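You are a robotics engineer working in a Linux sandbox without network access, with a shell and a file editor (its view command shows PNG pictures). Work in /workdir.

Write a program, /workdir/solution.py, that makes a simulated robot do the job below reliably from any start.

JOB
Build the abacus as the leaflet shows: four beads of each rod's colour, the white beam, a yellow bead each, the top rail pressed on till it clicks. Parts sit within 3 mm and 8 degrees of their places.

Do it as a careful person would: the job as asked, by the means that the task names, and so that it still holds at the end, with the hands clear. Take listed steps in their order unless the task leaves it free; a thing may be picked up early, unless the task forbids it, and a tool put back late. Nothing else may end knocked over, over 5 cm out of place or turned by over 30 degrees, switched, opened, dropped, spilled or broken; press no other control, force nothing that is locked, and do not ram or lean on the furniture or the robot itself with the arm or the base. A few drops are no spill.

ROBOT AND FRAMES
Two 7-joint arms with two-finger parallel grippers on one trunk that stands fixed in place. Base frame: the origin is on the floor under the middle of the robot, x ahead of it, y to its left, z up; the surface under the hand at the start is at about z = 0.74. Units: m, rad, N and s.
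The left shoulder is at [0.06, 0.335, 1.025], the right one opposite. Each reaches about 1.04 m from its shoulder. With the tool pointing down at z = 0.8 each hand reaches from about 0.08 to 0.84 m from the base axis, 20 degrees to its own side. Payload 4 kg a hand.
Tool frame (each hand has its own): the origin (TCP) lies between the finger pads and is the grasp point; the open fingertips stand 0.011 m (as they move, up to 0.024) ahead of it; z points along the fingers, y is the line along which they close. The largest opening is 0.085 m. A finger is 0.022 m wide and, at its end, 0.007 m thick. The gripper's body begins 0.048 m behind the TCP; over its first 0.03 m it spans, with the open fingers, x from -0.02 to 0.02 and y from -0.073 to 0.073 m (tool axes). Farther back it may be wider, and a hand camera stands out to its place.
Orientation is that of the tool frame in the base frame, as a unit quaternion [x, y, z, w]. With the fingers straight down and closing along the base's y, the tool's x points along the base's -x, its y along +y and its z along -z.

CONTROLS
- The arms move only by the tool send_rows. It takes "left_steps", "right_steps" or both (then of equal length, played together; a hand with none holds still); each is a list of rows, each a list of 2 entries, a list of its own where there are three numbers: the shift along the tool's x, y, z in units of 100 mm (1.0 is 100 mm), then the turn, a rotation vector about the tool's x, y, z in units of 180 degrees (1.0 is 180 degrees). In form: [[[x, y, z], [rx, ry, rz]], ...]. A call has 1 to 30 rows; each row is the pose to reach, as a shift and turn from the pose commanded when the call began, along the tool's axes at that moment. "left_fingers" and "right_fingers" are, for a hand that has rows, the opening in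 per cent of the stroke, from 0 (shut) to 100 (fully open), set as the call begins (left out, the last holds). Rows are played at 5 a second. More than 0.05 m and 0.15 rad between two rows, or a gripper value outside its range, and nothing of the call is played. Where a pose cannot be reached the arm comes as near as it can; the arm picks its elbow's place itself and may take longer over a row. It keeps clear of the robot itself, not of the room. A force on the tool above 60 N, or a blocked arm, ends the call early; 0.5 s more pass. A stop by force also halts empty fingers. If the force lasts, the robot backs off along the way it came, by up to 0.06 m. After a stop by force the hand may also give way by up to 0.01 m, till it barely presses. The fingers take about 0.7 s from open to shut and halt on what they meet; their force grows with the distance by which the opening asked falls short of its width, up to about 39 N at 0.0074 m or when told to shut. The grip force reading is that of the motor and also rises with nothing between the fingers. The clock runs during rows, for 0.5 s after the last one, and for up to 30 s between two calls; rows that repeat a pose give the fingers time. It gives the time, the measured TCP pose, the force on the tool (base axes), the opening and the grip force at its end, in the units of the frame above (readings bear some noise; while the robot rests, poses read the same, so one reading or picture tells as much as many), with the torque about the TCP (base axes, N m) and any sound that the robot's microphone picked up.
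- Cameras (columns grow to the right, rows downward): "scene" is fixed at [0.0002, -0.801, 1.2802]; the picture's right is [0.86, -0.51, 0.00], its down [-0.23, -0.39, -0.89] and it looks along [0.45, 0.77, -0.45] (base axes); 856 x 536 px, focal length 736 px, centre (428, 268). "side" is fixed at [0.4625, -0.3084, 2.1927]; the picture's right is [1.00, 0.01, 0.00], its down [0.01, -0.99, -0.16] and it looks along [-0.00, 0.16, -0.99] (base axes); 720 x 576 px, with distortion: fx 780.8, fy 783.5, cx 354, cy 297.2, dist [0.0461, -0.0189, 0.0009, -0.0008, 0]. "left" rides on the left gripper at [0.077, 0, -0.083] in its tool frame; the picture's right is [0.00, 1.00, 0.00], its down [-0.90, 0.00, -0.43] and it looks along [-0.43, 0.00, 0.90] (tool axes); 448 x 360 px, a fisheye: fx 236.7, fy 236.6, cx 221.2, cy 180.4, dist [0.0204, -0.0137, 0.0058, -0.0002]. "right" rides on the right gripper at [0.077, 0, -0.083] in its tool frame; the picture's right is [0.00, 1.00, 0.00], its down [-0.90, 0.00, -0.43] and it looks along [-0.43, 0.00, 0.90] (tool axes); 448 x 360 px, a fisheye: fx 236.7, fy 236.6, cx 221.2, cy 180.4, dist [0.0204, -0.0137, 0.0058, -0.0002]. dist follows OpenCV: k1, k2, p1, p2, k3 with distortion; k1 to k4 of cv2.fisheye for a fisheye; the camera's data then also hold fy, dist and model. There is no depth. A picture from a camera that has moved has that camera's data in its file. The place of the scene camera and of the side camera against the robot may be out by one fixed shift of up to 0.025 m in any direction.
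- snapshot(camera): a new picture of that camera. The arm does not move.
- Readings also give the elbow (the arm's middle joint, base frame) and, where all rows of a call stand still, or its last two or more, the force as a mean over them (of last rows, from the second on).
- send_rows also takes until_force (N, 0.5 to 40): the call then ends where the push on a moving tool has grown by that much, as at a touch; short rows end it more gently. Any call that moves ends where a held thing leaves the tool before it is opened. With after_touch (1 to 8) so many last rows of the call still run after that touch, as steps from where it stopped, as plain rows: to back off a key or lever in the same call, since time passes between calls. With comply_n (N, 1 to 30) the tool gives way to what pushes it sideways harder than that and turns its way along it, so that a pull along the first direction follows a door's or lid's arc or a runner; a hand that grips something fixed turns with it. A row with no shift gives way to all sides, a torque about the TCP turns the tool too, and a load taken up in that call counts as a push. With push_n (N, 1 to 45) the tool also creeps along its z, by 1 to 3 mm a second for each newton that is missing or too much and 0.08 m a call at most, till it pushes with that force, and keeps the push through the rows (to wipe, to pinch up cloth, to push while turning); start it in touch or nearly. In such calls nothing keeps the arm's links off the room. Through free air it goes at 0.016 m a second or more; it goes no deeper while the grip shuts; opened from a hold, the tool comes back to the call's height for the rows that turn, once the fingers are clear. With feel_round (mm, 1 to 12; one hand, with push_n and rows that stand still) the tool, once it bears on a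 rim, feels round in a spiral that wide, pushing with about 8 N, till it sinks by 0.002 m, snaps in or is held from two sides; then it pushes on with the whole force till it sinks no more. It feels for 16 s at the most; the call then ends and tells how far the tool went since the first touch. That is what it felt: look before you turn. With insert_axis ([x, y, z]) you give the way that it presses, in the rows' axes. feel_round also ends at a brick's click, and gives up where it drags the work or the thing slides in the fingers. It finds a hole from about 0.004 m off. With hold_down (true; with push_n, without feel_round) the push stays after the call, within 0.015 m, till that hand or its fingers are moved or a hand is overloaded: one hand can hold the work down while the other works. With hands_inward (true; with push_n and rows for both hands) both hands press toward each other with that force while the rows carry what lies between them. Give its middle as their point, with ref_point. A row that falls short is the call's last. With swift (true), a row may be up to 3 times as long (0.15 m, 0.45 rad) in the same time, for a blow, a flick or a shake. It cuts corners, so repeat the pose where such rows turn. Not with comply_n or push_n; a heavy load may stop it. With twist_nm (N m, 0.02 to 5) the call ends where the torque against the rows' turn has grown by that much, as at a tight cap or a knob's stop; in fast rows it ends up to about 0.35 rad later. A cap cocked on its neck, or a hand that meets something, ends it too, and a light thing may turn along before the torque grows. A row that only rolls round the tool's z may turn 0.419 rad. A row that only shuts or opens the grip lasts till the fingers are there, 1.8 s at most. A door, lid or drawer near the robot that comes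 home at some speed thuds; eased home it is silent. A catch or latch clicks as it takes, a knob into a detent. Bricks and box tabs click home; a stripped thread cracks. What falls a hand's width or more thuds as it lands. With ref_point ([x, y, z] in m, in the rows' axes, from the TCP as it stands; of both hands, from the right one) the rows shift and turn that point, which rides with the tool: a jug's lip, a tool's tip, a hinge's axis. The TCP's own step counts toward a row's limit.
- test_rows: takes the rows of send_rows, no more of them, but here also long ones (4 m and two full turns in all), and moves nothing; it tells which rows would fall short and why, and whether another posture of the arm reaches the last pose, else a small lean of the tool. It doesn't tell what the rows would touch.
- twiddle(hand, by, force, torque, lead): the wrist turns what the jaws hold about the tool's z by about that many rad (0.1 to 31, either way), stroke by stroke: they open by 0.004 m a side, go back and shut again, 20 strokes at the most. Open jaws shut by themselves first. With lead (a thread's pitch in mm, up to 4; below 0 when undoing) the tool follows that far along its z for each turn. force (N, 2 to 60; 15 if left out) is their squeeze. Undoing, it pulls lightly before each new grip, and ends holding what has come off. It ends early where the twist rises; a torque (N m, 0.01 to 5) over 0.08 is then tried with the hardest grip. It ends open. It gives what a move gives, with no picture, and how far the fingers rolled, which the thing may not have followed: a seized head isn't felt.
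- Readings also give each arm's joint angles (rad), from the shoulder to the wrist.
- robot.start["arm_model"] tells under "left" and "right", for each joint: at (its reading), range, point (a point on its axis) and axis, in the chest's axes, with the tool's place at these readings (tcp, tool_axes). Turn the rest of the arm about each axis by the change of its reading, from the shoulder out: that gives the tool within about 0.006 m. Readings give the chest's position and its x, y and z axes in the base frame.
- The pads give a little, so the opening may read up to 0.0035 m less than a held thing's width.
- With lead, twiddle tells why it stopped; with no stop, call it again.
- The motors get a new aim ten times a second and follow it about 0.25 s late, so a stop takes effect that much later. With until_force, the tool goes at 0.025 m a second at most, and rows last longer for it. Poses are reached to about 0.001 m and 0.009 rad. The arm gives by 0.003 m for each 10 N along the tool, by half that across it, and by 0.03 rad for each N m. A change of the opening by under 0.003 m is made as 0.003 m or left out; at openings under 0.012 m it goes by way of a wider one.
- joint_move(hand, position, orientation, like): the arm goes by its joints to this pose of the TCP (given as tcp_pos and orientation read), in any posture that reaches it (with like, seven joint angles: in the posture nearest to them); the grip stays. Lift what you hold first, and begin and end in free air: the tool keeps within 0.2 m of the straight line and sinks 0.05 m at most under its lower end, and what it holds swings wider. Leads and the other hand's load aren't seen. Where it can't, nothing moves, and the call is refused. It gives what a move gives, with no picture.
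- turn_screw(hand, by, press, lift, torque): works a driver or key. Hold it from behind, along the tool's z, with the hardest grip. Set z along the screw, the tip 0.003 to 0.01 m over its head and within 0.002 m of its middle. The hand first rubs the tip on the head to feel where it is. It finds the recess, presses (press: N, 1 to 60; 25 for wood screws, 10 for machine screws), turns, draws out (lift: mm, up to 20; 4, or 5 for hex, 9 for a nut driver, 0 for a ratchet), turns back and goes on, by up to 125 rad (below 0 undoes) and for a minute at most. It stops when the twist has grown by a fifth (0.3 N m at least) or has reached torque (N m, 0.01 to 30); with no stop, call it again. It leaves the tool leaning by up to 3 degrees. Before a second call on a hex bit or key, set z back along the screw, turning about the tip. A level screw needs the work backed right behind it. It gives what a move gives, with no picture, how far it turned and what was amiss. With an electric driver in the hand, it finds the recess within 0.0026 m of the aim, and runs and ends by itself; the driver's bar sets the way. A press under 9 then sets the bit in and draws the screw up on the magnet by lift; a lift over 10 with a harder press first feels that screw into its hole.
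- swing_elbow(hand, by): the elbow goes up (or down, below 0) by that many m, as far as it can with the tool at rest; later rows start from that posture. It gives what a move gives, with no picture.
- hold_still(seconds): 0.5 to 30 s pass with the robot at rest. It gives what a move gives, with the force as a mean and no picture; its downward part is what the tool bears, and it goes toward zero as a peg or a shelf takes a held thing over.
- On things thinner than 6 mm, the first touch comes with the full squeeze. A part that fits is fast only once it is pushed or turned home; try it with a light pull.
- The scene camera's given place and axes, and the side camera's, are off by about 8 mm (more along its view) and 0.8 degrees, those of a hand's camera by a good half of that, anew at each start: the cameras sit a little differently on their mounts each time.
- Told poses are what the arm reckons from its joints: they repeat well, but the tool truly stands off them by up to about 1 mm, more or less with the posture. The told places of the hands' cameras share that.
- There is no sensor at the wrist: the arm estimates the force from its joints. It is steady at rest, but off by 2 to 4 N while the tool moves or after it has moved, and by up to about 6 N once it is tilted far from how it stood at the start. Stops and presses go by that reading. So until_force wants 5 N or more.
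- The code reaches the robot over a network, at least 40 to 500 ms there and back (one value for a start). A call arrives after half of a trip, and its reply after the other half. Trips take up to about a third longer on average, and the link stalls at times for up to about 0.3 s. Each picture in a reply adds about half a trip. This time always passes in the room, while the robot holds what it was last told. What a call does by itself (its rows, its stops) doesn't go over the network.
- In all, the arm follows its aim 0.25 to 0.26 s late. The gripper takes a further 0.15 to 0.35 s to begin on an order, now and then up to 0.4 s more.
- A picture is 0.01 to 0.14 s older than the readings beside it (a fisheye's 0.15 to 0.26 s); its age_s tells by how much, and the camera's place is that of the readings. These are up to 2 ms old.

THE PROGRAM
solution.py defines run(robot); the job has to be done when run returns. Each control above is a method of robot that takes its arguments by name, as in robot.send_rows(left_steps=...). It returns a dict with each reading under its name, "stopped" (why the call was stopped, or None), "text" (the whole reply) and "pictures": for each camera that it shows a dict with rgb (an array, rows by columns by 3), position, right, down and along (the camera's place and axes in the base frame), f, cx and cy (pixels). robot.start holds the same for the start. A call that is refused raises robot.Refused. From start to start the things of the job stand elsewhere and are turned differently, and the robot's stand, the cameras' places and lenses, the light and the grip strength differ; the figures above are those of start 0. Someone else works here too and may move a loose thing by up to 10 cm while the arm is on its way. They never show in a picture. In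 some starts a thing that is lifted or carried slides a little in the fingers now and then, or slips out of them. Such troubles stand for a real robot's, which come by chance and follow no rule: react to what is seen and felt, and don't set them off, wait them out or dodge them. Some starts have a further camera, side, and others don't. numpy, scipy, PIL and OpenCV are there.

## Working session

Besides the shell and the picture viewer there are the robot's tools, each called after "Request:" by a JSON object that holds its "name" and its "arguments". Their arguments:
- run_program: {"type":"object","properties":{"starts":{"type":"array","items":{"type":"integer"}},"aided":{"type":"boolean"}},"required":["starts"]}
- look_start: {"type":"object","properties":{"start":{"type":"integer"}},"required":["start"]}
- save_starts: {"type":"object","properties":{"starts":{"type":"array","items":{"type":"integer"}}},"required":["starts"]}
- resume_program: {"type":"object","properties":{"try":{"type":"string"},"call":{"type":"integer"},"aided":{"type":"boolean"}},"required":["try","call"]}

Start 0 reads:
clock: 0.0
left_tcp_pos: [0.4379, 0.1409, 1.0445]
left_orientation: [0.0, 1.0, 0.0, 0.0]
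left_force: [0.0, 0.0, 0.0]
left_moment: [0.0, 0.0, 0.0]
left_width: 0.0852
left_grasp_force: 0.0
left_joint angles: [0.066, 0.333, -0.553, 1.513, 0.178, 1.346, 2.506]
left_elbow: [0.1951, 0.3278, 1.4231]
right_tcp_pos: [0.424, -0.1782, 1.0935]
right_orientation: [0.0, 1.0, 0.001, 0.001]
right_force: [0.0, 0.0, 0.0]
right_moment: [0.0, 0.0, 0.0]
right_width: 0.0852
right_grasp_force: 0.0
right_joint angles: [-0.218, 0.284, -0.822, 1.468, 0.208, 1.478, 2.539]
right_elbow: [0.1691, -0.3619, 1.4299]
chest position: [0.0002, 0.0001, 1.0248]
chest axes: [[1.0, 0.0004, 0.0], [-0.0004, 1.0, 0.0], [0.0, 0.0, 1.0]]
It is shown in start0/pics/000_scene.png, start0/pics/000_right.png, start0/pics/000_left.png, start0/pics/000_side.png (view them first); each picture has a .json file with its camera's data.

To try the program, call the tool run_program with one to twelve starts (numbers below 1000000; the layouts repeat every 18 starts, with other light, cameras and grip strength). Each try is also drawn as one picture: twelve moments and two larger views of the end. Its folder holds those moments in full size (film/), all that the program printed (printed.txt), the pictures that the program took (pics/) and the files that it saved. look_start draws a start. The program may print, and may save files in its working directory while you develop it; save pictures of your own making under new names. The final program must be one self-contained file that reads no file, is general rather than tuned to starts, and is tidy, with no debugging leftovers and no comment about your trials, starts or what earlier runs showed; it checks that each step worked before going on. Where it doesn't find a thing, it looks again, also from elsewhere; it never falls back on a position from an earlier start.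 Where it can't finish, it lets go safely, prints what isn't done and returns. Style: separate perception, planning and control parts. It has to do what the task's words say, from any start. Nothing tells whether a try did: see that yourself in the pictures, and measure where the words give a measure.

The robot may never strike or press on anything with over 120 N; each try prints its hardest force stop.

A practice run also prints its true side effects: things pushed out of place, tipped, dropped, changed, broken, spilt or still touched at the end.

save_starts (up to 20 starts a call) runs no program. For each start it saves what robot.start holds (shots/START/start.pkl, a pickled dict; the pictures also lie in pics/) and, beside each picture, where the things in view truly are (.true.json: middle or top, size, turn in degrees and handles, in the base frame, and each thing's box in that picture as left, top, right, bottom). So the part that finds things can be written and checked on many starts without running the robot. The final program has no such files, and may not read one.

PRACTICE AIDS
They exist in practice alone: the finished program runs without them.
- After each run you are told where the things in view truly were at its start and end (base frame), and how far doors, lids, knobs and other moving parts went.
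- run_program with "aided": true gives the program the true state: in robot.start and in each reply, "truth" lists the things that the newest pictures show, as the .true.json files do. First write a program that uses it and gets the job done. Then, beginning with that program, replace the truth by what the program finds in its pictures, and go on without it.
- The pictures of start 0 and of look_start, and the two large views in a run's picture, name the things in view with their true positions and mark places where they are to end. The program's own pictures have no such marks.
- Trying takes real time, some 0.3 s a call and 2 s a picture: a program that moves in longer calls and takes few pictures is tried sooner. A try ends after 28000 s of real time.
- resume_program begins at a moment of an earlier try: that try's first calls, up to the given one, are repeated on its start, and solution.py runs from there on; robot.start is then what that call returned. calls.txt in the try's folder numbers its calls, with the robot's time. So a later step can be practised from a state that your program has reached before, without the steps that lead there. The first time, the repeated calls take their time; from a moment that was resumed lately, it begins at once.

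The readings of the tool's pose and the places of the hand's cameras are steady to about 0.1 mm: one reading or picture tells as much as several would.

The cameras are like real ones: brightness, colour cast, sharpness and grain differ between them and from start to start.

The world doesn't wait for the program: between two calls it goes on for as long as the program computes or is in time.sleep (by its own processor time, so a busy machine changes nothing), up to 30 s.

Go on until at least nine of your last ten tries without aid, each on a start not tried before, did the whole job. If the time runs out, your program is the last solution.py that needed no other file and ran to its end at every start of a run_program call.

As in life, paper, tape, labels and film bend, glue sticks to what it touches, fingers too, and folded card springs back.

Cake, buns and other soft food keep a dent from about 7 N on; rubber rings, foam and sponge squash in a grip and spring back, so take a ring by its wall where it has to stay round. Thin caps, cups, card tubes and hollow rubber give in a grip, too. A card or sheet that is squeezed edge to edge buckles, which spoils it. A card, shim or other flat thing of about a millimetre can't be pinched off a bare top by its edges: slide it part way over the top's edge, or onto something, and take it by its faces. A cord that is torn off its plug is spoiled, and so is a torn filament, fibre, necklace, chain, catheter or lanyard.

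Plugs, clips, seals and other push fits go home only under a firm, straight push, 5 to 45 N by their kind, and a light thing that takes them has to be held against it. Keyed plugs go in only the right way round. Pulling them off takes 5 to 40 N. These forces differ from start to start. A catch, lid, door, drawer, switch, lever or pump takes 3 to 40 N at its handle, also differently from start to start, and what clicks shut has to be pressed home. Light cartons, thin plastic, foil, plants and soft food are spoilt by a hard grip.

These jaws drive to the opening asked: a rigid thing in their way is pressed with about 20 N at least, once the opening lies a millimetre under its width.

```bash
cd /workdir; ls -laR . | head -60; for f in start0/pics/*.json; do echo $f; cat $f; echo; done; nproc; free -g; python3 -V
```

```text
.:
total 16
drwxr-xr-x  4 agent agent 4096 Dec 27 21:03 .
drwxr-xr-x 22 root  root  4096 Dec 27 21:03 ..
drwxr-xr-x  2 agent agent 4096 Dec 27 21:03 pics
drwxr-xr-x  3 agent agent 4096 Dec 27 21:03 start0

./pics:
total 8
drwxr-xr-x 2 agent agent 4096 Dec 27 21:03 .
drwxr-xr-x 4 agent agent 4096 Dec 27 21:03 ..

./start0:
total 12
drwxr-xr-x 3 agent agent 4096 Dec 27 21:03 .
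drwxr-xr-x 4 agent agent 4096 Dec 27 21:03 ..
drwxr-xr-x 2 agent agent 4096 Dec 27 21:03 pics

./start0/pics:
total 1644
drwxr-xr-x 2 agent agent   4096 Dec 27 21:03 .
drwxr-xr-x 3 agent agent   4096 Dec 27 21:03 ..
-rw-r--r-- 1 agent agent    272 Jan  1  1970 000_left.json
-rw-r--r-- 1 agent agent 252082 Jan  1  1970 000_left.png
-rw-r--r-- 1 agent agent    271 Jan  1  1970 000_right.json
-rw-r--r-- 1 agent agent 228799 Jan  1  1970 000_right.png
-rw-r--r-- 1 agent agent    196 Jan  1  1970 000_scene.json
-rw-r--r-- 1 agent agent 627653 Jan  1  1970 000_scene.png
-rw-r--r-- 1 agent agent    276 Jan  1  1970 000_side.json
-rw-r--r-- 1 agent agent 541438 Jan  1  1970 000_side.png
start0/pics/000_left.json
{"position": [0.3616, 0.1421, 1.1285], "right": [-0.0023, 1.0, 0.0027], "down": [0.9021, 0.0009, 0.4315], "along": [0.4315, 0.0034, -0.9021], "f": 236.7, "cx": 221.2, "cy": 180.4, "fy": 236.6, "dist": [0.0204, -0.0137, 0.0058, -0.0002], "model": "fisheye", "age_s": 0.214}
start0/pics/000_right.json
{"position": [0.3469, -0.1778, 1.1758], "right": [-0.0019, 1.0, 0.0033], "down": [0.9014, 0.0003, 0.433], "along": [0.433, 0.0038, -0.9014], "f": 236.7, "cx": 221.2, "cy": 180.4, "fy": 236.6, "dist": [0.0204, -0.0137, 0.0058, -0.0002], "model": "fisheye", "age_s": 0.215}
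start0/pics/000_scene.json
{"position": [0.0002, -0.801, 1.2802], "right": [0.861, -0.5085, 0.0], "down": [-0.2282, -0.3863, -0.8937], "along": [0.4545, 0.7695, -0.4487], "f": 736.3, "cx": 428.0, "cy": 268.0, "age_s": 0.07}
start0/pics/000_side.json
{"position": [0.4625, -0.3084, 2.1927], "right": [0.9999, 0.0138, 0.0], "down": [0.0136, -0.9878, -0.1554], "along": [-0.0021, 0.1554, -0.9878], "f": 780.8, "cx": 354.0, "cy": 297.2, "fy": 783.5, "dist": [0.0461, -0.0189, 0.0009, -0.0008, 0], "model": "radial", "age_s": 0.08}
2
               total        used        free      shared  buff/cache   available
Mem:               3           0           3           0           0           3
Swap:              0           0           0
Python 3.13.15
```

View /workdir/start0/pics/000_scene.png

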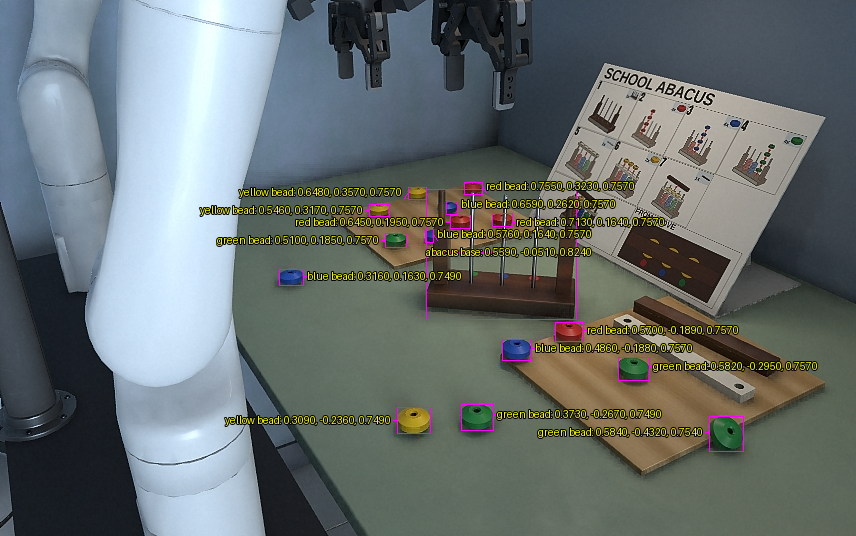

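View /workdir/start0/pics/000_right.png

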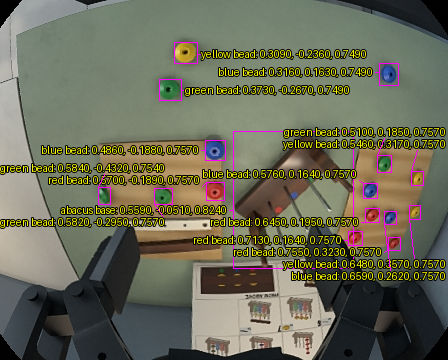

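View /workdir/start0/pics/000_left.png

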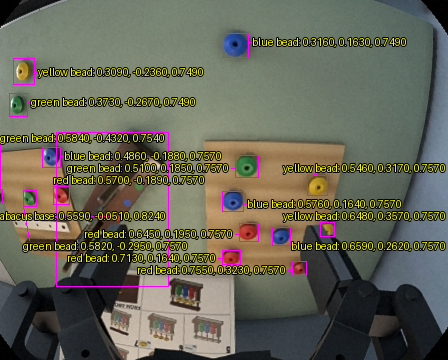

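View /workdir/start0/pics/000_side.png

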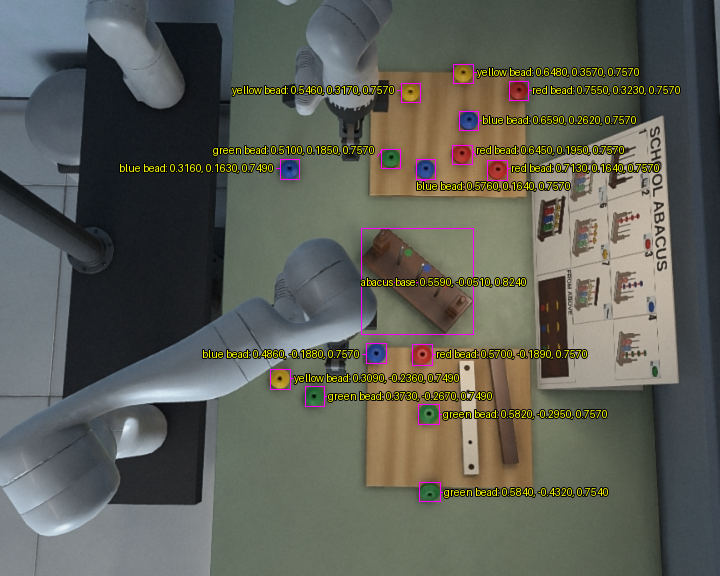

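Request:
{"name": "save_starts", "arguments": {"starts": [0,1,2,3,4,5,6,7,8,9,10,11,12,13,14,15,16,17]}}

```text
shots/0: start.pkl, pics/000_scene.true.json, pics/000_right.true.json, pics/000_left.true.json, pics/000_side.true.json
shots/1: start.pkl, pics/000_scene.true.json, pics/000_right.true.json, pics/000_left.true.json, pics/000_side.true.json
shots/2: start.pkl, pics/000_scene.true.json, pics/000_right.true.json, pics/000_left.true.json, pics/000_side.true.json
shots/3: start.pkl, pics/000_scene.true.json, pics/000_right.true.json, pics/000_left.true.json, pics/000_side.true.json
shots/4: start.pkl, pics/000_scene.true.json, pics/000_right.true.json, pics/000_left.true.json, pics/000_side.true.json
shots/5: start.pkl, pics/000_scene.true.json, pics/000_right.true.json, pics/000_left.true.json, pics/000_side.true.json
shots/6: start.pkl, pics/000_scene.true.json, pics/000_right.true.json, pics/000_left.true.json, pics/000_side.true.json
shots/7: start.pkl, pics/000_scene.true.json, pics/000_right.true.json, pics/000_left.true.json, pics/000_side.true.json
shots/8: start.pkl, pics/000_scene.true.json, pics/000_right.true.json, pics/000_left.true.json, pics/000_side.true.json
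shots/9: start.pkl, pics/000_scene.true.json, pics/000_right.true.json, pics/000_left.true.json, pics/000_side.true.json
shots/10: start.pkl, pics/000_scene.true.json, pics/000_right.true.json, pics/000_left.true.json, pics/000_side.true.json
shots/11: start.pkl, pics/000_scene.true.json, pics/000_right.true.json, pics/000_left.true.json, pics/000_side.true.json
shots/12: start.pkl, pics/000_scene.true.json, pics/000_right.true.json, pics/000_left.true.json, pics/000_side.true.json
shots/13: start.pkl, pics/000_scene.true.json, pics/000_right.true.json, pics/000_left.true.json, pics/000_side.true.json
shots/14: start.pkl, pics/000_scene.true.json, pics/000_right.true.json, pics/000_left.true.json, pics/000_side.true.json
shots/15: start.pkl, pics/000_scene.true.json, pics/000_right.true.json, pics/000_left.true.json, pics/000_side.true.json
shots/16: start.pkl, pics/000_scene.true.json, pics/000_right.true.json, pics/000_left.true.json, pics/000_side.true.json
shots/17: start.pkl, pics/000_scene.true.json, pics/000_right.true.json, pics/000_left.true.json, pics/000_side.true.json
```

```bash
cd /workdir; ls shots/0 shots/0/pics; cat shots/0/pics/000_side.true.json; echo; python3 -c "
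import pickle
s=pickle.load(open('shots/0/start.pkl','rb'))
for k,v in s.items():
    if k=='pictures':
        for c,p in v.items(): print(c,{a:(b.shape if a=='rgb' else b) for a,b in p.items()})
    else: print(k,':',v)
"; pip list 2>/dev/null
```

```text
shots/0:
pics
start.pkl

shots/0/pics:
000_left.json
000_left.png
000_left.true.json
000_right.json
000_right.png
000_right.true.json
000_scene.json
000_scene.png
000_scene.true.json
000_side.json
000_side.png
000_side.true.json
{"time_s": 0.0, "things": [{"name": "abacus base", "centre": [0.559, -0.051, 0.824], "size": [0.21, 0.08, 0.168], "yaw": 140.0, "tilt": 0, "foot_top_z": [0.74, 0.908], "box": [361, 228, 473, 334]}, {"name": "red bead", "centre": [0.713, 0.164, 0.757], "size": [0.036, 0.036, 0.018], "yaw": -18.0, "tilt": 0, "foot_top_z": [0.748, 0.766], "box": [487, 160, 507, 180]}, {"name": "red bead", "centre": [0.755, 0.323, 0.757], "size": [0.036, 0.036, 0.018], "yaw": 122.0, "tilt": 0, "foot_top_z": [0.748, 0.766], "box": [509, 81, 528, 100]}, {"name": "red bead", "centre": [0.645, 0.195, 0.757], "size": [0.036, 0.036, 0.018], "yaw": 174.0, "tilt": 0, "foot_top_z": [0.748, 0.766], "box": [452, 145, 472, 164]}, {"name": "red bead", "centre": [0.57, -0.189, 0.757], "size": [0.036, 0.036, 0.018], "yaw": 75.0, "tilt": 0, "foot_top_z": [0.748, 0.766], "box": [412, 344, 432, 365]}, {"name": "yellow bead", "centre": [0.648, 0.357, 0.757], "size": [0.036, 0.036, 0.018], "yaw": -90.0, "tilt": 0, "foot_top_z": [0.748, 0.766], "box": [453, 64, 473, 83]}, {"name": "blue bead", "centre": [0.659, 0.262, 0.757], "size": [0.036, 0.036, 0.018], "yaw": -15.0, "tilt": 0, "foot_top_z": [0.748, 0.766], "box": [459, 111, 478, 130]}, {"name": "blue bead", "centre": [0.576, 0.164, 0.757], "size": [0.036, 0.036, 0.018], "yaw": -146.0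, "tilt": 0, "foot_top_z": [0.748, 0.766], "box": [416, 159, 435, 179]}, {"name": "blue bead", "centre": [0.316, 0.163, 0.749], "size": [0.036, 0.036, 0.018], "yaw": -53.0, "tilt": 0, "foot_top_z": [0.74, 0.758], "box": [280, 159, 299, 179]}, {"name": "blue bead", "centre": [0.486, -0.188, 0.757], "size": [0.036, 0.036, 0.018], "yaw": 1.0, "tilt": 0, "foot_top_z": [0.748, 0.766], "box": [366, 343, 386, 363]}, {"name": "yellow bead", "centre": [0.546, 0.317, 0.757], "size": [0.036, 0.036, 0.018], "yaw": -90.0, "tilt": 0, "foot_top_z": [0.748, 0.766], "box": [401, 83, 420, 102]}, {"name": "green bead", "centre": [0.582, -0.295, 0.757], "size": [0.036, 0.036, 0.018], "yaw": -90.0, "tilt": 0, "foot_top_z": [0.748, 0.766], "box": [418, 404, 439, 424]}, {"name": "green bead", "centre": [0.51, 0.185, 0.757], "size": [0.036, 0.036, 0.018], "yaw": 14.0, "tilt": 0, "foot_top_z": [0.748, 0.766], "box": [381, 149, 400, 168]}, {"name": "green bead", "centre": [0.584, -0.432, 0.754], "size": [0.036, 0.036, 0.018], "yaw": -100.0, "tilt": 36, "foot_top_z": [0.734, 0.773], "box": [419, 482, 440, 501]}, {"name": "green bead", "centre": [0.373, -0.267, 0.749], "size": [0.036, 0.036, 0.018], "yaw": -116.0, "tilt": 0, "foot_top_z": [0.74, 0.758], "box": [305, 386, 324, 406]}, {"name": "yellow bead", "centre": [0.309, -0.236, 0.749], "size": [0.036, 0.036, 0.018], "yaw": -106.0, "tilt": 0, "foot_top_z": [0.74, 0.758], "box": [270, 369, 290, 389]}]}
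stopped : None
text : clock: 0.0
left_tcp_pos: [0.4379, 0.1409, 1.0445]
left_orientation: [0.0, 1.0, 0.0, 0.0]
left_force: [0.0, 0.0, 0.0]
left_moment: [0.0, 0.0, 0.0]
left_width: 0.0852
left_grasp_force: 0.0
left_joint angles: [0.066, 0.333, -0.553, 1.513, 0.178, 1.346, 2.506]
left_elbow: [0.1951, 0.3278, 1.4231]
right_tcp_pos: [0.424, -0.1782, 1.0935]
right_orientation: [0.0, 1.0, 0.001, 0.001]
right_force: [0.0, 0.0, 0.0]
right_moment: [0.0, 0.0, 0.0]
right_width: 0.0852
right_grasp_force: 0.0
right_joint angles: [-0.218, 0.284, -0.822, 1.468, 0.208, 1.478, 2.539]
right_elbow: [0.1691, -0.3619, 1.4299]
chest position: [0.0002, 0.0001, 1.0248]
chest axes: [[1.0, 0.0004, 0.0], [-0.0004, 1.0, 0.0], [0.0, 0.0, 1.0]]
clock : 0.0
left_tcp_pos : [0.4379, 0.1409, 1.0445]
left_orientation : [0.0, 1.0, 0.0, 0.0]
left_force : [0.0, 0.0, 0.0]
left_moment : [0.0, 0.0, 0.0]
left_width : 0.0852
left_grasp_force : 0.0
left_joint angles : [0.066, 0.333, -0.553, 1.513, 0.178, 1.346, 2.506]
left_elbow : [0.1951, 0.3278, 1.4231]
right_tcp_pos : [0.424, -0.1782, 1.0935]
right_orientation : [0.0, 1.0, 0.001, 0.001]
right_force : [0.0, 0.0, 0.0]
right_moment : [0.0, 0.0, 0.0]
right_width : 0.0852
right_grasp_force : 0.0
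right_joint angles : [-0.218, 0.284, -0.822, 1.468, 0.208, 1.478, 2.539]
right_elbow : [0.1691, -0.3619, 1.4299]
chest position : [0.0002, 0.0001, 1.0248]
chest axes : [[1.0, 0.0004, 0.0], [-0.0004, 1.0, 0.0], [0.0, 0.0, 1.0]]
scene {'position': array([ 2.0000e-04, -8.0100e-01,  1.2802e+00]), 'right': array([ 0.861 , -0.5085,  0.    ]), 'down': array([-0.2282, -0.3863, -0.8937]), 'along': array([ 0.4545,  0.7695, -0.4487]), 'f': 736.3, 'cx': 428.0, 'cy': 268.0, 'age_s': 0.07, 'rgb': (536, 856, 3)}
right {'position': array([ 0.3469, -0.1778,  1.1758]), 'right': array([-0.0019,  1.    ,  0.0033]), 'down': array([9.014e-01, 3.000e-04, 4.330e-01]), 'along': array([ 0.433 ,  0.0038, -0.9014]), 'f': 236.7, 'cx': 221.2, 'cy': 180.4, 'fy': 236.6, 'dist': array([ 0.0204, -0.0137,  0.0058, -0.0002]), 'model': 'fisheye', 'age_s': 0.215, 'rgb': (360, 448, 3)}
left {'position': array([0.3616, 0.1421, 1.1285]), 'right': array([-0.0023,  1.    ,  0.0027]), 'down': array([9.021e-01, 9.000e-04, 4.315e-01]), 'along': array([ 0.4315,  0.0034, -0.9021]), 'f': 236.7, 'cx': 221.2, 'cy': 180.4, 'fy': 236.6, 'dist': array([ 0.0204, -0.0137,  0.0058, -0.0002]), 'model': 'fisheye', 'age_s': 0.214, 'rgb': (360, 448, 3)}
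side {'position': array([ 0.4625, -0.3084,  2.1927]), 'right': array([0.9999, 0.0138, 0.    ]), 'down': array([ 0.0136, -0.9878, -0.1554]), 'along': array([-0.0021,  0.1554, -0.9878]), 'f': 780.8, 'cx': 354.0, 'cy': 297.2, 'fy': 783.5, 'dist': array([ 0.0461, -0.0189,  0.0009, -0.0008,  0.    ]), 'model': 'radial', 'age_s': 0.08, 'rgb': (576, 720, 3)}
arm_model : {'left': {'at': [0.06562, 0.33406, -0.55362, 1.51355, 0.17872, 1.34478, 2.50664], 'range': [[-3.05433, 3.05433], [-2.19911, 2.19911], [-3.05433, 3.05433], [0.03491, 2.53073], [-3.05433, 3.05433], [-2.04204, 2.04204], [-3.05433, 3.05433]], 'point': [[0.06, 0.33, -0.1284], [0.0604, 0.3354, 0.0], [0.1296, 0.3372, 0.1987], [0.1949, 0.3275, 0.3986], [0.355, 0.2019, 0.3529], [0.438, 0.1405, 0.3292], [0.438, 0.1405, 0.1617]], 'axis': [[0.0, 0.0, -1.0], [0.0656, 0.9978, 0.0], [0.3272, -0.0215, 0.9447], [0.5515, 0.8162, -0.1724], [0.7848, -0.5777, -0.2243], [0.5929, 0.8053, 0.0008], [0.0002, 0.0008, -1.0]], 'slides': [False, False, False, False, False, False, False], 'tcp': [0.438, 0.1406, 0.0197], 'tool_axes': [[-1.0, -0.0002, -0.0002], [-0.0002, 1.0, 0.0008], [0.0002, 0.0008, -1.0]]}, 'right': {'at': [-0.21764, 0.28397, -0.8217, 1.4673, 0.20752, 1.47777, 2.53876], 'range': [[-3.05433, 3.05433], [-2.19911, 2.19911], [-3.05433, 3.05433], [0.03491, 2.53073], [-3.05433, 3.05433], [-2.04204, 2.04204], [-3.05433, 3.05433]], 'point': [[0.06, -0.33, -0.1284], [0.0588, -0.3352, 0.0], [0.115, -0.3542, 0.202], [0.1691, -0.3617, 0.4052], [0.3367, -0.2388, 0.3876], [0.4235, -0.1789, 0.378], [0.4237, -0.1785, 0.2106]], 'axis': [[0.0, 0.0, 1.0], [0.2159, 0.9764, 0.0], [-0.2735, 0.0605, -0.96], [-0.5394, 0.8167, 0.2052], [-0.8204, -0.5646, 0.0906], [-0.5669, 0.8238, -0.0001], [-0.0019, -0.0012, 1.0]], 'slides': [False, False, False, False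, False, False, False], 'tcp': [0.424, -0.1784, 0.0685], 'tool_axes': [[-1.0, 0.0001, -0.0019], [0.0001, 1.0, 0.0012], [0.0019, 0.0012, -1.0]]}}
```

```bash
cd /workdir; mkdir -p dev; python3 -c "
import cv2,numpy as np
print(cv2.__version__)
import scipy; print(scipy.__version__, np.__version__)
for cam in ['side','scene']:
  for g in range(3):
    ims=[cv2.imread(f'shots/{i}/pics/000_{cam}.png') for i in range(g*6,g*6+6)]
    print([None if m is None else m.shape for m in ims])
    ims=[cv2.resize(m,(720,int(720*m.shape[0]/m.shape[1]))) if m is not None else None for m in ims]
    H=max(m.shape[0] for m in ims if m is not None)
    ims=[np.pad(m,((0,H-m.shape[0]),(0,0),(0,0))) if m is not None else np.zeros((H,720,3),np.uint8) for m in ims]
    cv2.imwrite(f'dev/m_{cam}{g}.png',np.vstack([np.hstack(ims[:3]),np.hstack(ims[3:])]))
"
python3 - <<'E'
import json,pickle,glob
for i in range(18):
    s=pickle.load(open(f'/workdir/shots/{i}/start.pkl','rb'))
    th={}
    for f in glob.glob(f'/workdir/shots/{i}/pics/*.true.json'):
        for t in json.load(open(f))['things']:
            th[(t['name'],tuple(t['centre']))]=t
    print(i,s['left_tcp_pos'],s['right_tcp_pos'],s['chest position'],s['pictures']['scene']['position'],s['pictures']['side']['position'], len(th))
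    for k,t in th.items():
        if 'bead' not in k[0] or t['tilt']>2: print('    ',{a:b for a,b in t.items() if a!='box'})
    import collections
    print('   ',collections.Counter(k[0] for k in th))
E
```

```text
4.12.0
1.16.1 2.3.5
[(576, 720, 3), (576, 720, 3), (576, 720, 3), (576, 720, 3), (576, 720, 3), (576, 720, 3)]
[(576, 720, 3), (576, 720, 3), (576, 720, 3), (576, 720, 3), (576, 720, 3), (576, 720, 3)]
[(576, 720, 3), (576, 720, 3), (576, 720, 3), (576, 720, 3), (576, 720, 3), (576, 720, 3)]
[(536, 856, 3), (536, 856, 3), (536, 856, 3), (536, 856, 3), (536, 856, 3), (536, 856, 3)]
[(536, 856, 3), (536, 856, 3), (536, 856, 3), (536, 856, 3), (536, 856, 3), (536, 856, 3)]
[(536, 856, 3), (536, 856, 3), (536, 856, 3), (536, 856, 3), (536, 856, 3), (536, 856, 3)]
0 [0.4379, 0.1409, 1.0445] [0.424, -0.1782, 1.0935] [0.0002, 0.0001, 1.0248] [ 2.0000e-04 -8.0100e-01  1.2802e+00] [ 0.4625 -0.3084  2.1927] 16
     {'name': 'abacus base', 'centre': [0.559, -0.051, 0.824], 'size': [0.21, 0.08, 0.168], 'yaw': 140.0, 'tilt': 0, 'foot_top_z': [0.74, 0.908]}
     {'name': 'green bead', 'centre': [0.584, -0.432, 0.754], 'size': [0.036, 0.036, 0.018], 'yaw': -100.0, 'tilt': 36, 'foot_top_z': [0.734, 0.773]}
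    Counter({'red bead': 4, 'blue bead': 4, 'green bead': 4, 'yellow bead': 3, 'abacus base': 1})
1 [0.434, 0.1506, 1.0849] [0.466, -0.2795, 1.0581] [-0.0002, -0.0, 1.0248] [-0.1458 -1.108   1.2453] [ 0.6888 -0.1785  1.8476] 16
     {'name': 'abacus base', 'centre': [0.57, -0.036, 0.824], 'size': [0.21, 0.08, 0.168], 'yaw': -148.0, 'tilt': 0, 'foot_top_z': [0.74, 0.908]}
     {'name': 'yellow bead', 'centre': [0.786, 0.374, 0.753], 'size': [0.036, 0.036, 0.018], 'yaw': -12.0, 'tilt': 33, 'foot_top_z': [0.734, 0.773]}
     {'name': 'green bead', 'centre': [0.643, -0.436, 0.752], 'size': [0.036, 0.036, 0.018], 'yaw': -123.0, 'tilt': 29, 'foot_top_z': [0.732, 0.772]}
    Counter({'red bead': 4, 'blue bead': 4, 'green bead': 4, 'yellow bead': 3, 'abacus base': 1})
2 [0.4173, 0.1917, 1.0781] [0.4984, -0.2169, 1.0435] [-0.0001, -0.0001, 1.0248] [ 0.2387 -0.7698  1.2193] [0.4086 0.2197 1.7949] 16
     {'name': 'abacus base', 'centre': [0.608, 0.019, 0.824], 'size': [0.21, 0.08, 0.168], 'yaw': -167.0, 'tilt': 0, 'foot_top_z': [0.74, 0.908]}
    Counter({'red bead': 4, 'blue bead': 4, 'green bead': 4, 'yellow bead': 3, 'abacus base': 1})
3 [0.4164, 0.1948, 1.1081] [0.428, -0.1691, 1.1012] [0.0, 0.0001, 1.0246] [-0.0441 -0.8594  1.1043] [ 0.3282 -0.2373  1.869 ] 16
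     {'name': 'abacus base', 'centre': [0.556, -0.005, 0.824], 'size': [0.21, 0.08, 0.168], 'yaw': -161.0, 'tilt': 0, 'foot_top_z': [0.74, 0.908]}
     {'name': 'red bead', 'centre': [0.768, 0.103, 0.752], 'size': [0.036, 0.036, 0.018], 'yaw': -60.0, 'tilt': 26, 'foot_top_z': [0.733, 0.771]}
     {'name': 'red bead', 'centre': [0.83, 0.317, 0.753], 'size': [0.036, 0.036, 0.018], 'yaw': -120.0, 'tilt': 31, 'foot_top_z': [0.732, 0.773]}
     {'name': 'green bead', 'centre': [0.816, -0.292, 0.752], 'size': [0.036, 0.036, 0.018], 'yaw': 100.0, 'tilt': 29, 'foot_top_z': [0.735, 0.77]}
    Counter({'red bead': 4, 'blue bead': 4, 'green bead': 4, 'yellow bead': 3, 'abacus base': 1})
4 [0.5064, 0.1964, 1.049] [0.4317, -0.1577, 1.077] [0.0, 0.0, 1.0247] [ 0.242  -0.9534  1.2023] [ 0.4229 -0.3278  1.8756] 16
     {'name': 'abacus base', 'centre': [0.561, -0.046, 0.824], 'size': [0.21, 0.08, 0.168], 'yaw': -178.0, 'tilt': 0, 'foot_top_z': [0.74, 0.908]}
     {'name': 'red bead', 'centre': [0.731, 0.106, 0.753], 'size': [0.036, 0.036, 0.018], 'yaw': -109.0, 'tilt': 32, 'foot_top_z': [0.733, 0.772]}
     {'name': 'red bead', 'centre': [0.596, -0.166, 0.753], 'size': [0.036, 0.036, 0.018], 'yaw': -106.0, 'tilt': 32, 'foot_top_z': [0.734, 0.772]}
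     {'name': 'blue bead', 'centre': [0.779, 0.377, 0.752], 'size': [0.036, 0.036, 0.018], 'yaw': -71.0, 'tilt': 28, 'foot_top_z': [0.733, 0.771]}
    Counter({'red bead': 4, 'blue bead': 4, 'green bead': 4, 'yellow bead': 3, 'abacus base': 1})
5 [0.516, 0.1701, 1.0242] [0.4835, -0.2468, 1.0223] [0.0, -0.0002, 1.0248] [-0.0909 -1.0254  1.4061] [0.3619 0.0757 1.829 ] 16
     {'name': 'abacus base', 'centre': [0.595, 0.002, 0.824], 'size': [0.21, 0.08, 0.168], 'yaw': -162.0, 'tilt': 0, 'foot_top_z': [0.74, 0.908]}
     {'name': 'red bead', 'centre': [0.655, -0.166, 0.753], 'size': [0.036, 0.036, 0.018], 'yaw': 171.0, 'tilt': 32, 'foot_top_z': [0.734, 0.772]}
     {'name': 'yellow bead', 'centre': [0.511, 0.327, 0.753], 'size': [0.036, 0.036, 0.018], 'yaw': 120.0, 'tilt': 32, 'foot_top_z': [0.732, 0.774]}
    Counter({'red bead': 4, 'blue bead': 4, 'green bead': 4, 'yellow bead': 3, 'abacus base': 1})
6 [0.5106, 0.1862, 1.0326] [0.5157, -0.1704, 1.0314] [-0.0002, -0.0, 1.0247] [ 0.0193 -0.8283  1.2455] [0.688  0.1132 1.9232] 16
     {'name': 'abacus base', 'centre': [0.587, 0.035, 0.824], 'size': [0.21, 0.08, 0.168], 'yaw': -19.0, 'tilt': 0, 'foot_top_z': [0.74, 0.908]}
     {'name': 'red bead', 'centre': [0.708, 0.149, 0.751], 'size': [0.036, 0.036, 0.018], 'yaw': -45.0, 'tilt': 11, 'foot_top_z': [0.737, 0.764]}
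     {'name': 'red bead', 'centre': [0.641, 0.423, 0.753], 'size': [0.036, 0.036, 0.018], 'yaw': 82.0, 'tilt': 34, 'foot_top_z': [0.735, 0.772]}
     {'name': 'yellow bead', 'centre': [0.776, 0.423, 0.754], 'size': [0.036, 0.036, 0.018], 'yaw': 180.0, 'tilt': 35, 'foot_top_z': [0.736, 0.771]}
     {'name': 'blue bead', 'centre': [0.645, 0.155, 0.752], 'size': [0.036, 0.036, 0.018], 'yaw': 149.0, 'tilt': 30, 'foot_top_z': [0.732, 0.773]}
    Counter({'red bead': 4, 'blue bead': 4, 'green bead': 4, 'yellow bead': 3, 'abacus base': 1})
7 [0.4407, 0.1309, 1.0502] [0.4179, -0.1916, 1.1075] [-0.0, 0.0002, 1.0248] [ 0.1817 -0.8484  1.1238] [ 7.0300e-01 -8.0000e-04  1.8439e+00] 16
     {'name': 'abacus base', 'centre': [0.56, -0.026, 0.824], 'size': [0.21, 0.08, 0.168], 'yaw': 174.0, 'tilt': 0, 'foot_top_z': [0.74, 0.908]}
     {'name': 'red bead', 'centre': [0.76, 0.101, 0.751], 'size': [0.036, 0.036, 0.018], 'yaw': 165.0, 'tilt': 16, 'foot_top_z': [0.737, 0.765]}
     {'name': 'red bead', 'centre': [0.622, 0.106, 0.753], 'size': [0.036, 0.036, 0.018], 'yaw': 165.0, 'tilt': 32, 'foot_top_z': [0.733, 0.773]}
     {'name': 'blue bead', 'centre': [0.824, 0.37, 0.753], 'size': [0.036, 0.036, 0.018], 'yaw': -63.0, 'tilt': 33, 'foot_top_z': [0.733, 0.773]}
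     {'name': 'green bead', 'centre': [0.829, -0.32, 0.753], 'size': [0.036, 0.036, 0.018], 'yaw': 102.0, 'tilt': 32, 'foot_top_z': [0.734, 0.772]}
     {'name': 'yellow bead', 'centre': [0.512, -0.185, 0.754], 'size': [0.036, 0.036, 0.018], 'yaw': 142.0, 'tilt': 35, 'foot_top_z': [0.732, 0.775]}
    Counter({'red bead': 4, 'blue bead': 4, 'green bead': 4, 'yellow bead': 3, 'abacus base': 1})
8 [0.4671, 0.2785, 1.0438] [0.4361, -0.1458, 1.0719] [0.0, -0.0, 1.0248] [ 0.0764 -0.7839  1.2012] [0.6924 0.2637 1.8054] 16
     {'name': 'abacus base', 'centre': [0.547, 0.037, 0.824], 'size': [0.21, 0.08, 0.168], 'yaw': 33.0, 'tilt': 0, 'foot_top_z': [0.74, 0.908]}
     {'name': 'red bead', 'centre': [0.781, 0.379, 0.752], 'size': [0.036, 0.036, 0.018], 'yaw': -46.0, 'tilt': 29, 'foot_top_z': [0.732, 0.772]}
     {'name': 'green bead', 'centre': [0.584, -0.387, 0.752], 'size': [0.036, 0.036, 0.018], 'yaw': -70.0, 'tilt': 27, 'foot_top_z': [0.734, 0.77]}
    Counter({'red bead': 4, 'blue bead': 4, 'green bead': 4, 'yellow bead': 3, 'abacus base': 1})
9 [0.4785, 0.2581, 1.0346] [0.5177, -0.1645, 1.0249] [0.0001, 0.0, 1.0248] [ 0.2431 -0.7753  1.2515] [0.7685 0.3078 1.7741] 16
     {'name': 'abacus base', 'centre': [0.64, 0.026, 0.824], 'size': [0.21, 0.08, 0.168], 'yaw': 145.0, 'tilt': 0, 'foot_top_z': [0.74, 0.908]}
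    Counter({'red bead': 4, 'blue bead': 4, 'green bead': 4, 'yellow bead': 3, 'abacus base': 1})
10 [0.4931, 0.3869, 1.0506] [0.4547, -0.07, 1.0587] [-0.0002, 0.0, 1.0249] [ 0.1495 -1.1136  1.2766] [ 0.5047 -0.0646  1.8659] 16
     {'name': 'abacus base', 'centre': [0.527, 0.06, 0.824], 'size': [0.21, 0.08, 0.168], 'yaw': -67.0, 'tilt': 0, 'foot_top_z': [0.74, 0.908]}
     {'name': 'blue bead', 'centre': [0.604, 0.215, 0.753], 'size': [0.036, 0.036, 0.018], 'yaw': -7.0, 'tilt': 33, 'foot_top_z': [0.735, 0.772]}
    Counter({'red bead': 4, 'blue bead': 4, 'green bead': 4, 'yellow bead': 3, 'abacus base': 1})
11 [0.506, 0.3465, 1.0414] [0.5131, -0.1785, 1.0069] [-0.0, -0.0, 1.0248] [ 0.2077 -0.7672  1.1685] [0.1934 0.3669 2.1485] 16
     {'name': 'abacus base', 'centre': [0.627, 0.041, 0.824], 'size': [0.21, 0.08, 0.168], 'yaw': -17.0, 'tilt': 0, 'foot_top_z': [0.74, 0.908]}
     {'name': 'red bead', 'centre': [0.838, 0.321, 0.75], 'size': [0.036, 0.036, 0.018], 'yaw': 137.0, 'tilt': 7, 'foot_top_z': [0.738, 0.762]}
     {'name': 'red bead', 'centre': [0.708, 0.476, 0.752], 'size': [0.036, 0.036, 0.018], 'yaw': 64.0, 'tilt': 29, 'foot_top_z': [0.733, 0.772]}
     {'name': 'yellow bead', 'centre': [0.559, 0.48, 0.751], 'size': [0.036, 0.036, 0.018], 'yaw': -118.0, 'tilt': 14, 'foot_top_z': [0.736, 0.766]}
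     {'name': 'green bead', 'centre': [0.51, 0.305, 0.753], 'size': [0.036, 0.036, 0.018], 'yaw': 11.0, 'tilt': 31, 'foot_top_z': [0.734, 0.771]}
    Counter({'red bead': 4, 'blue bead': 4, 'green bead': 4, 'yellow bead': 3, 'abacus base': 1})
12 [0.4434, 0.1214, 1.0422] [0.4839, -0.2482, 1.0671] [-0.0001, 0.0001, 1.0248] [ 0.1468 -0.8393  1.1788] [0.5165 0.269  1.777 ] 16
     {'name': 'abacus base', 'centre': [0.53, -0.077, 0.824], 'size': [0.21, 0.08, 0.168], 'yaw': 165.0, 'tilt': 0, 'foot_top_z': [0.74, 0.908]}
     {'name': 'blue bead', 'centre': [0.648, 0.105, 0.752], 'size': [0.036, 0.036, 0.018], 'yaw': 90.0, 'tilt': 30, 'foot_top_z': [0.736, 0.769]}
    Counter({'red bead': 4, 'blue bead': 4, 'green bead': 4, 'yellow bead': 3, 'abacus base': 1})
13 [0.4626, 0.2854, 1.0534] [0.4359, -0.1459, 1.0551] [-0.0002, 0.0002, 1.0247] [ 0.1702 -0.7694  1.2056] [5.0310e-01 1.8000e-03 1.8527e+00] 16
     {'name': 'abacus base', 'centre': [0.652, 0.079, 0.824], 'size': [0.21, 0.08, 0.168], 'yaw': 69.0, 'tilt': 0, 'foot_top_z': [0.74, 0.908]}
     {'name': 'green bead', 'centre': [0.46, -0.118, 0.753], 'size': [0.036, 0.036, 0.018], 'yaw': 41.0, 'tilt': 31, 'foot_top_z': [0.732, 0.773]}
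    Counter({'red bead': 4, 'blue bead': 4, 'green bead': 4, 'yellow bead': 3, 'abacus base': 1})
14 [0.418, 0.1915, 1.0827] [0.4366, -0.1432, 1.0481] [-0.0002, -0.0001, 1.0247] [ 0.2804 -0.8908  1.0944] [ 0.3478 -0.1755  1.8173] 16
     {'name': 'abacus base', 'centre': [0.595, -0.027, 0.824], 'size': [0.21, 0.08, 0.168], 'yaw': -24.0, 'tilt': 0, 'foot_top_z': [0.74, 0.908]}
     {'name': 'red bead', 'centre': [0.723, 0.374, 0.753], 'size': [0.036, 0.036, 0.018], 'yaw': -128.0, 'tilt': 33, 'foot_top_z': [0.732, 0.774]}
     {'name': 'red bead', 'centre': [0.65, -0.166, 0.753], 'size': [0.036, 0.036, 0.018], 'yaw': -149.0, 'tilt': 33, 'foot_top_z': [0.732, 0.774]}
    Counter({'red bead': 4, 'blue bead': 4, 'green bead': 4, 'yellow bead': 3, 'abacus base': 1})
15 [0.3981, 0.2306, 1.107] [0.4533, -0.0759, 1.1025] [0.0, -0.0, 1.0249] [ 0.277  -0.8558  1.2152] [0.5588 0.4444 1.8282] 16
     {'name': 'abacus base', 'centre': [0.54, 0.07, 0.824], 'size': [0.21, 0.08, 0.168], 'yaw': 54.0, 'tilt': 0, 'foot_top_z': [0.74, 0.908]}
     {'name': 'green bead', 'centre': [0.598, -0.338, 0.752], 'size': [0.036, 0.036, 0.018], 'yaw': 85.0, 'tilt': 23, 'foot_top_z': [0.736, 0.768]}
    Counter({'red bead': 4, 'blue bead': 4, 'green bead': 4, 'yellow bead': 3, 'abacus base': 1})
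16 [0.5039, 0.2041, 1.0214] [0.4626, -0.2862, 1.073] [-0.0, -0.0001, 1.0248] [ 0.2043 -0.9351  1.1932] [ 0.5174 -0.081   1.8634] 16
     {'name': 'abacus base', 'centre': [0.546, -0.101, 0.824], 'size': [0.21, 0.08, 0.168], 'yaw': 31.0, 'tilt': 0, 'foot_top_z': [0.74, 0.908]}
     {'name': 'red bead', 'centre': [0.72, 0.324, 0.753], 'size': [0.036, 0.036, 0.018], 'yaw': -77.0, 'tilt': 32, 'foot_top_z': [0.734, 0.772]}
     {'name': 'red bead', 'centre': [0.573, 0.053, 0.752], 'size': [0.036, 0.036, 0.018], 'yaw': -84.0, 'tilt': 26, 'foot_top_z': [0.735, 0.769]}
    Counter({'red bead': 4, 'blue bead': 4, 'green bead': 4, 'yellow bead': 3, 'abacus base': 1})
17 [0.4728, 0.2683, 1.0038] [0.4288, -0.1661, 1.0929] [0.0, 0.0001, 1.0249] [ 0.1318 -0.8166  1.1319] [0.3339 0.0415 1.8515] 16
     {'name': 'abacus base', 'centre': [0.585, 0.027, 0.824], 'size': [0.21, 0.08, 0.168], 'yaw': -5.0, 'tilt': 0, 'foot_top_z': [0.74, 0.908]}
    Counter({'red bead': 4, 'blue bead': 4, 'green bead': 4, 'yellow bead': 3, 'abacus base': 1})
```

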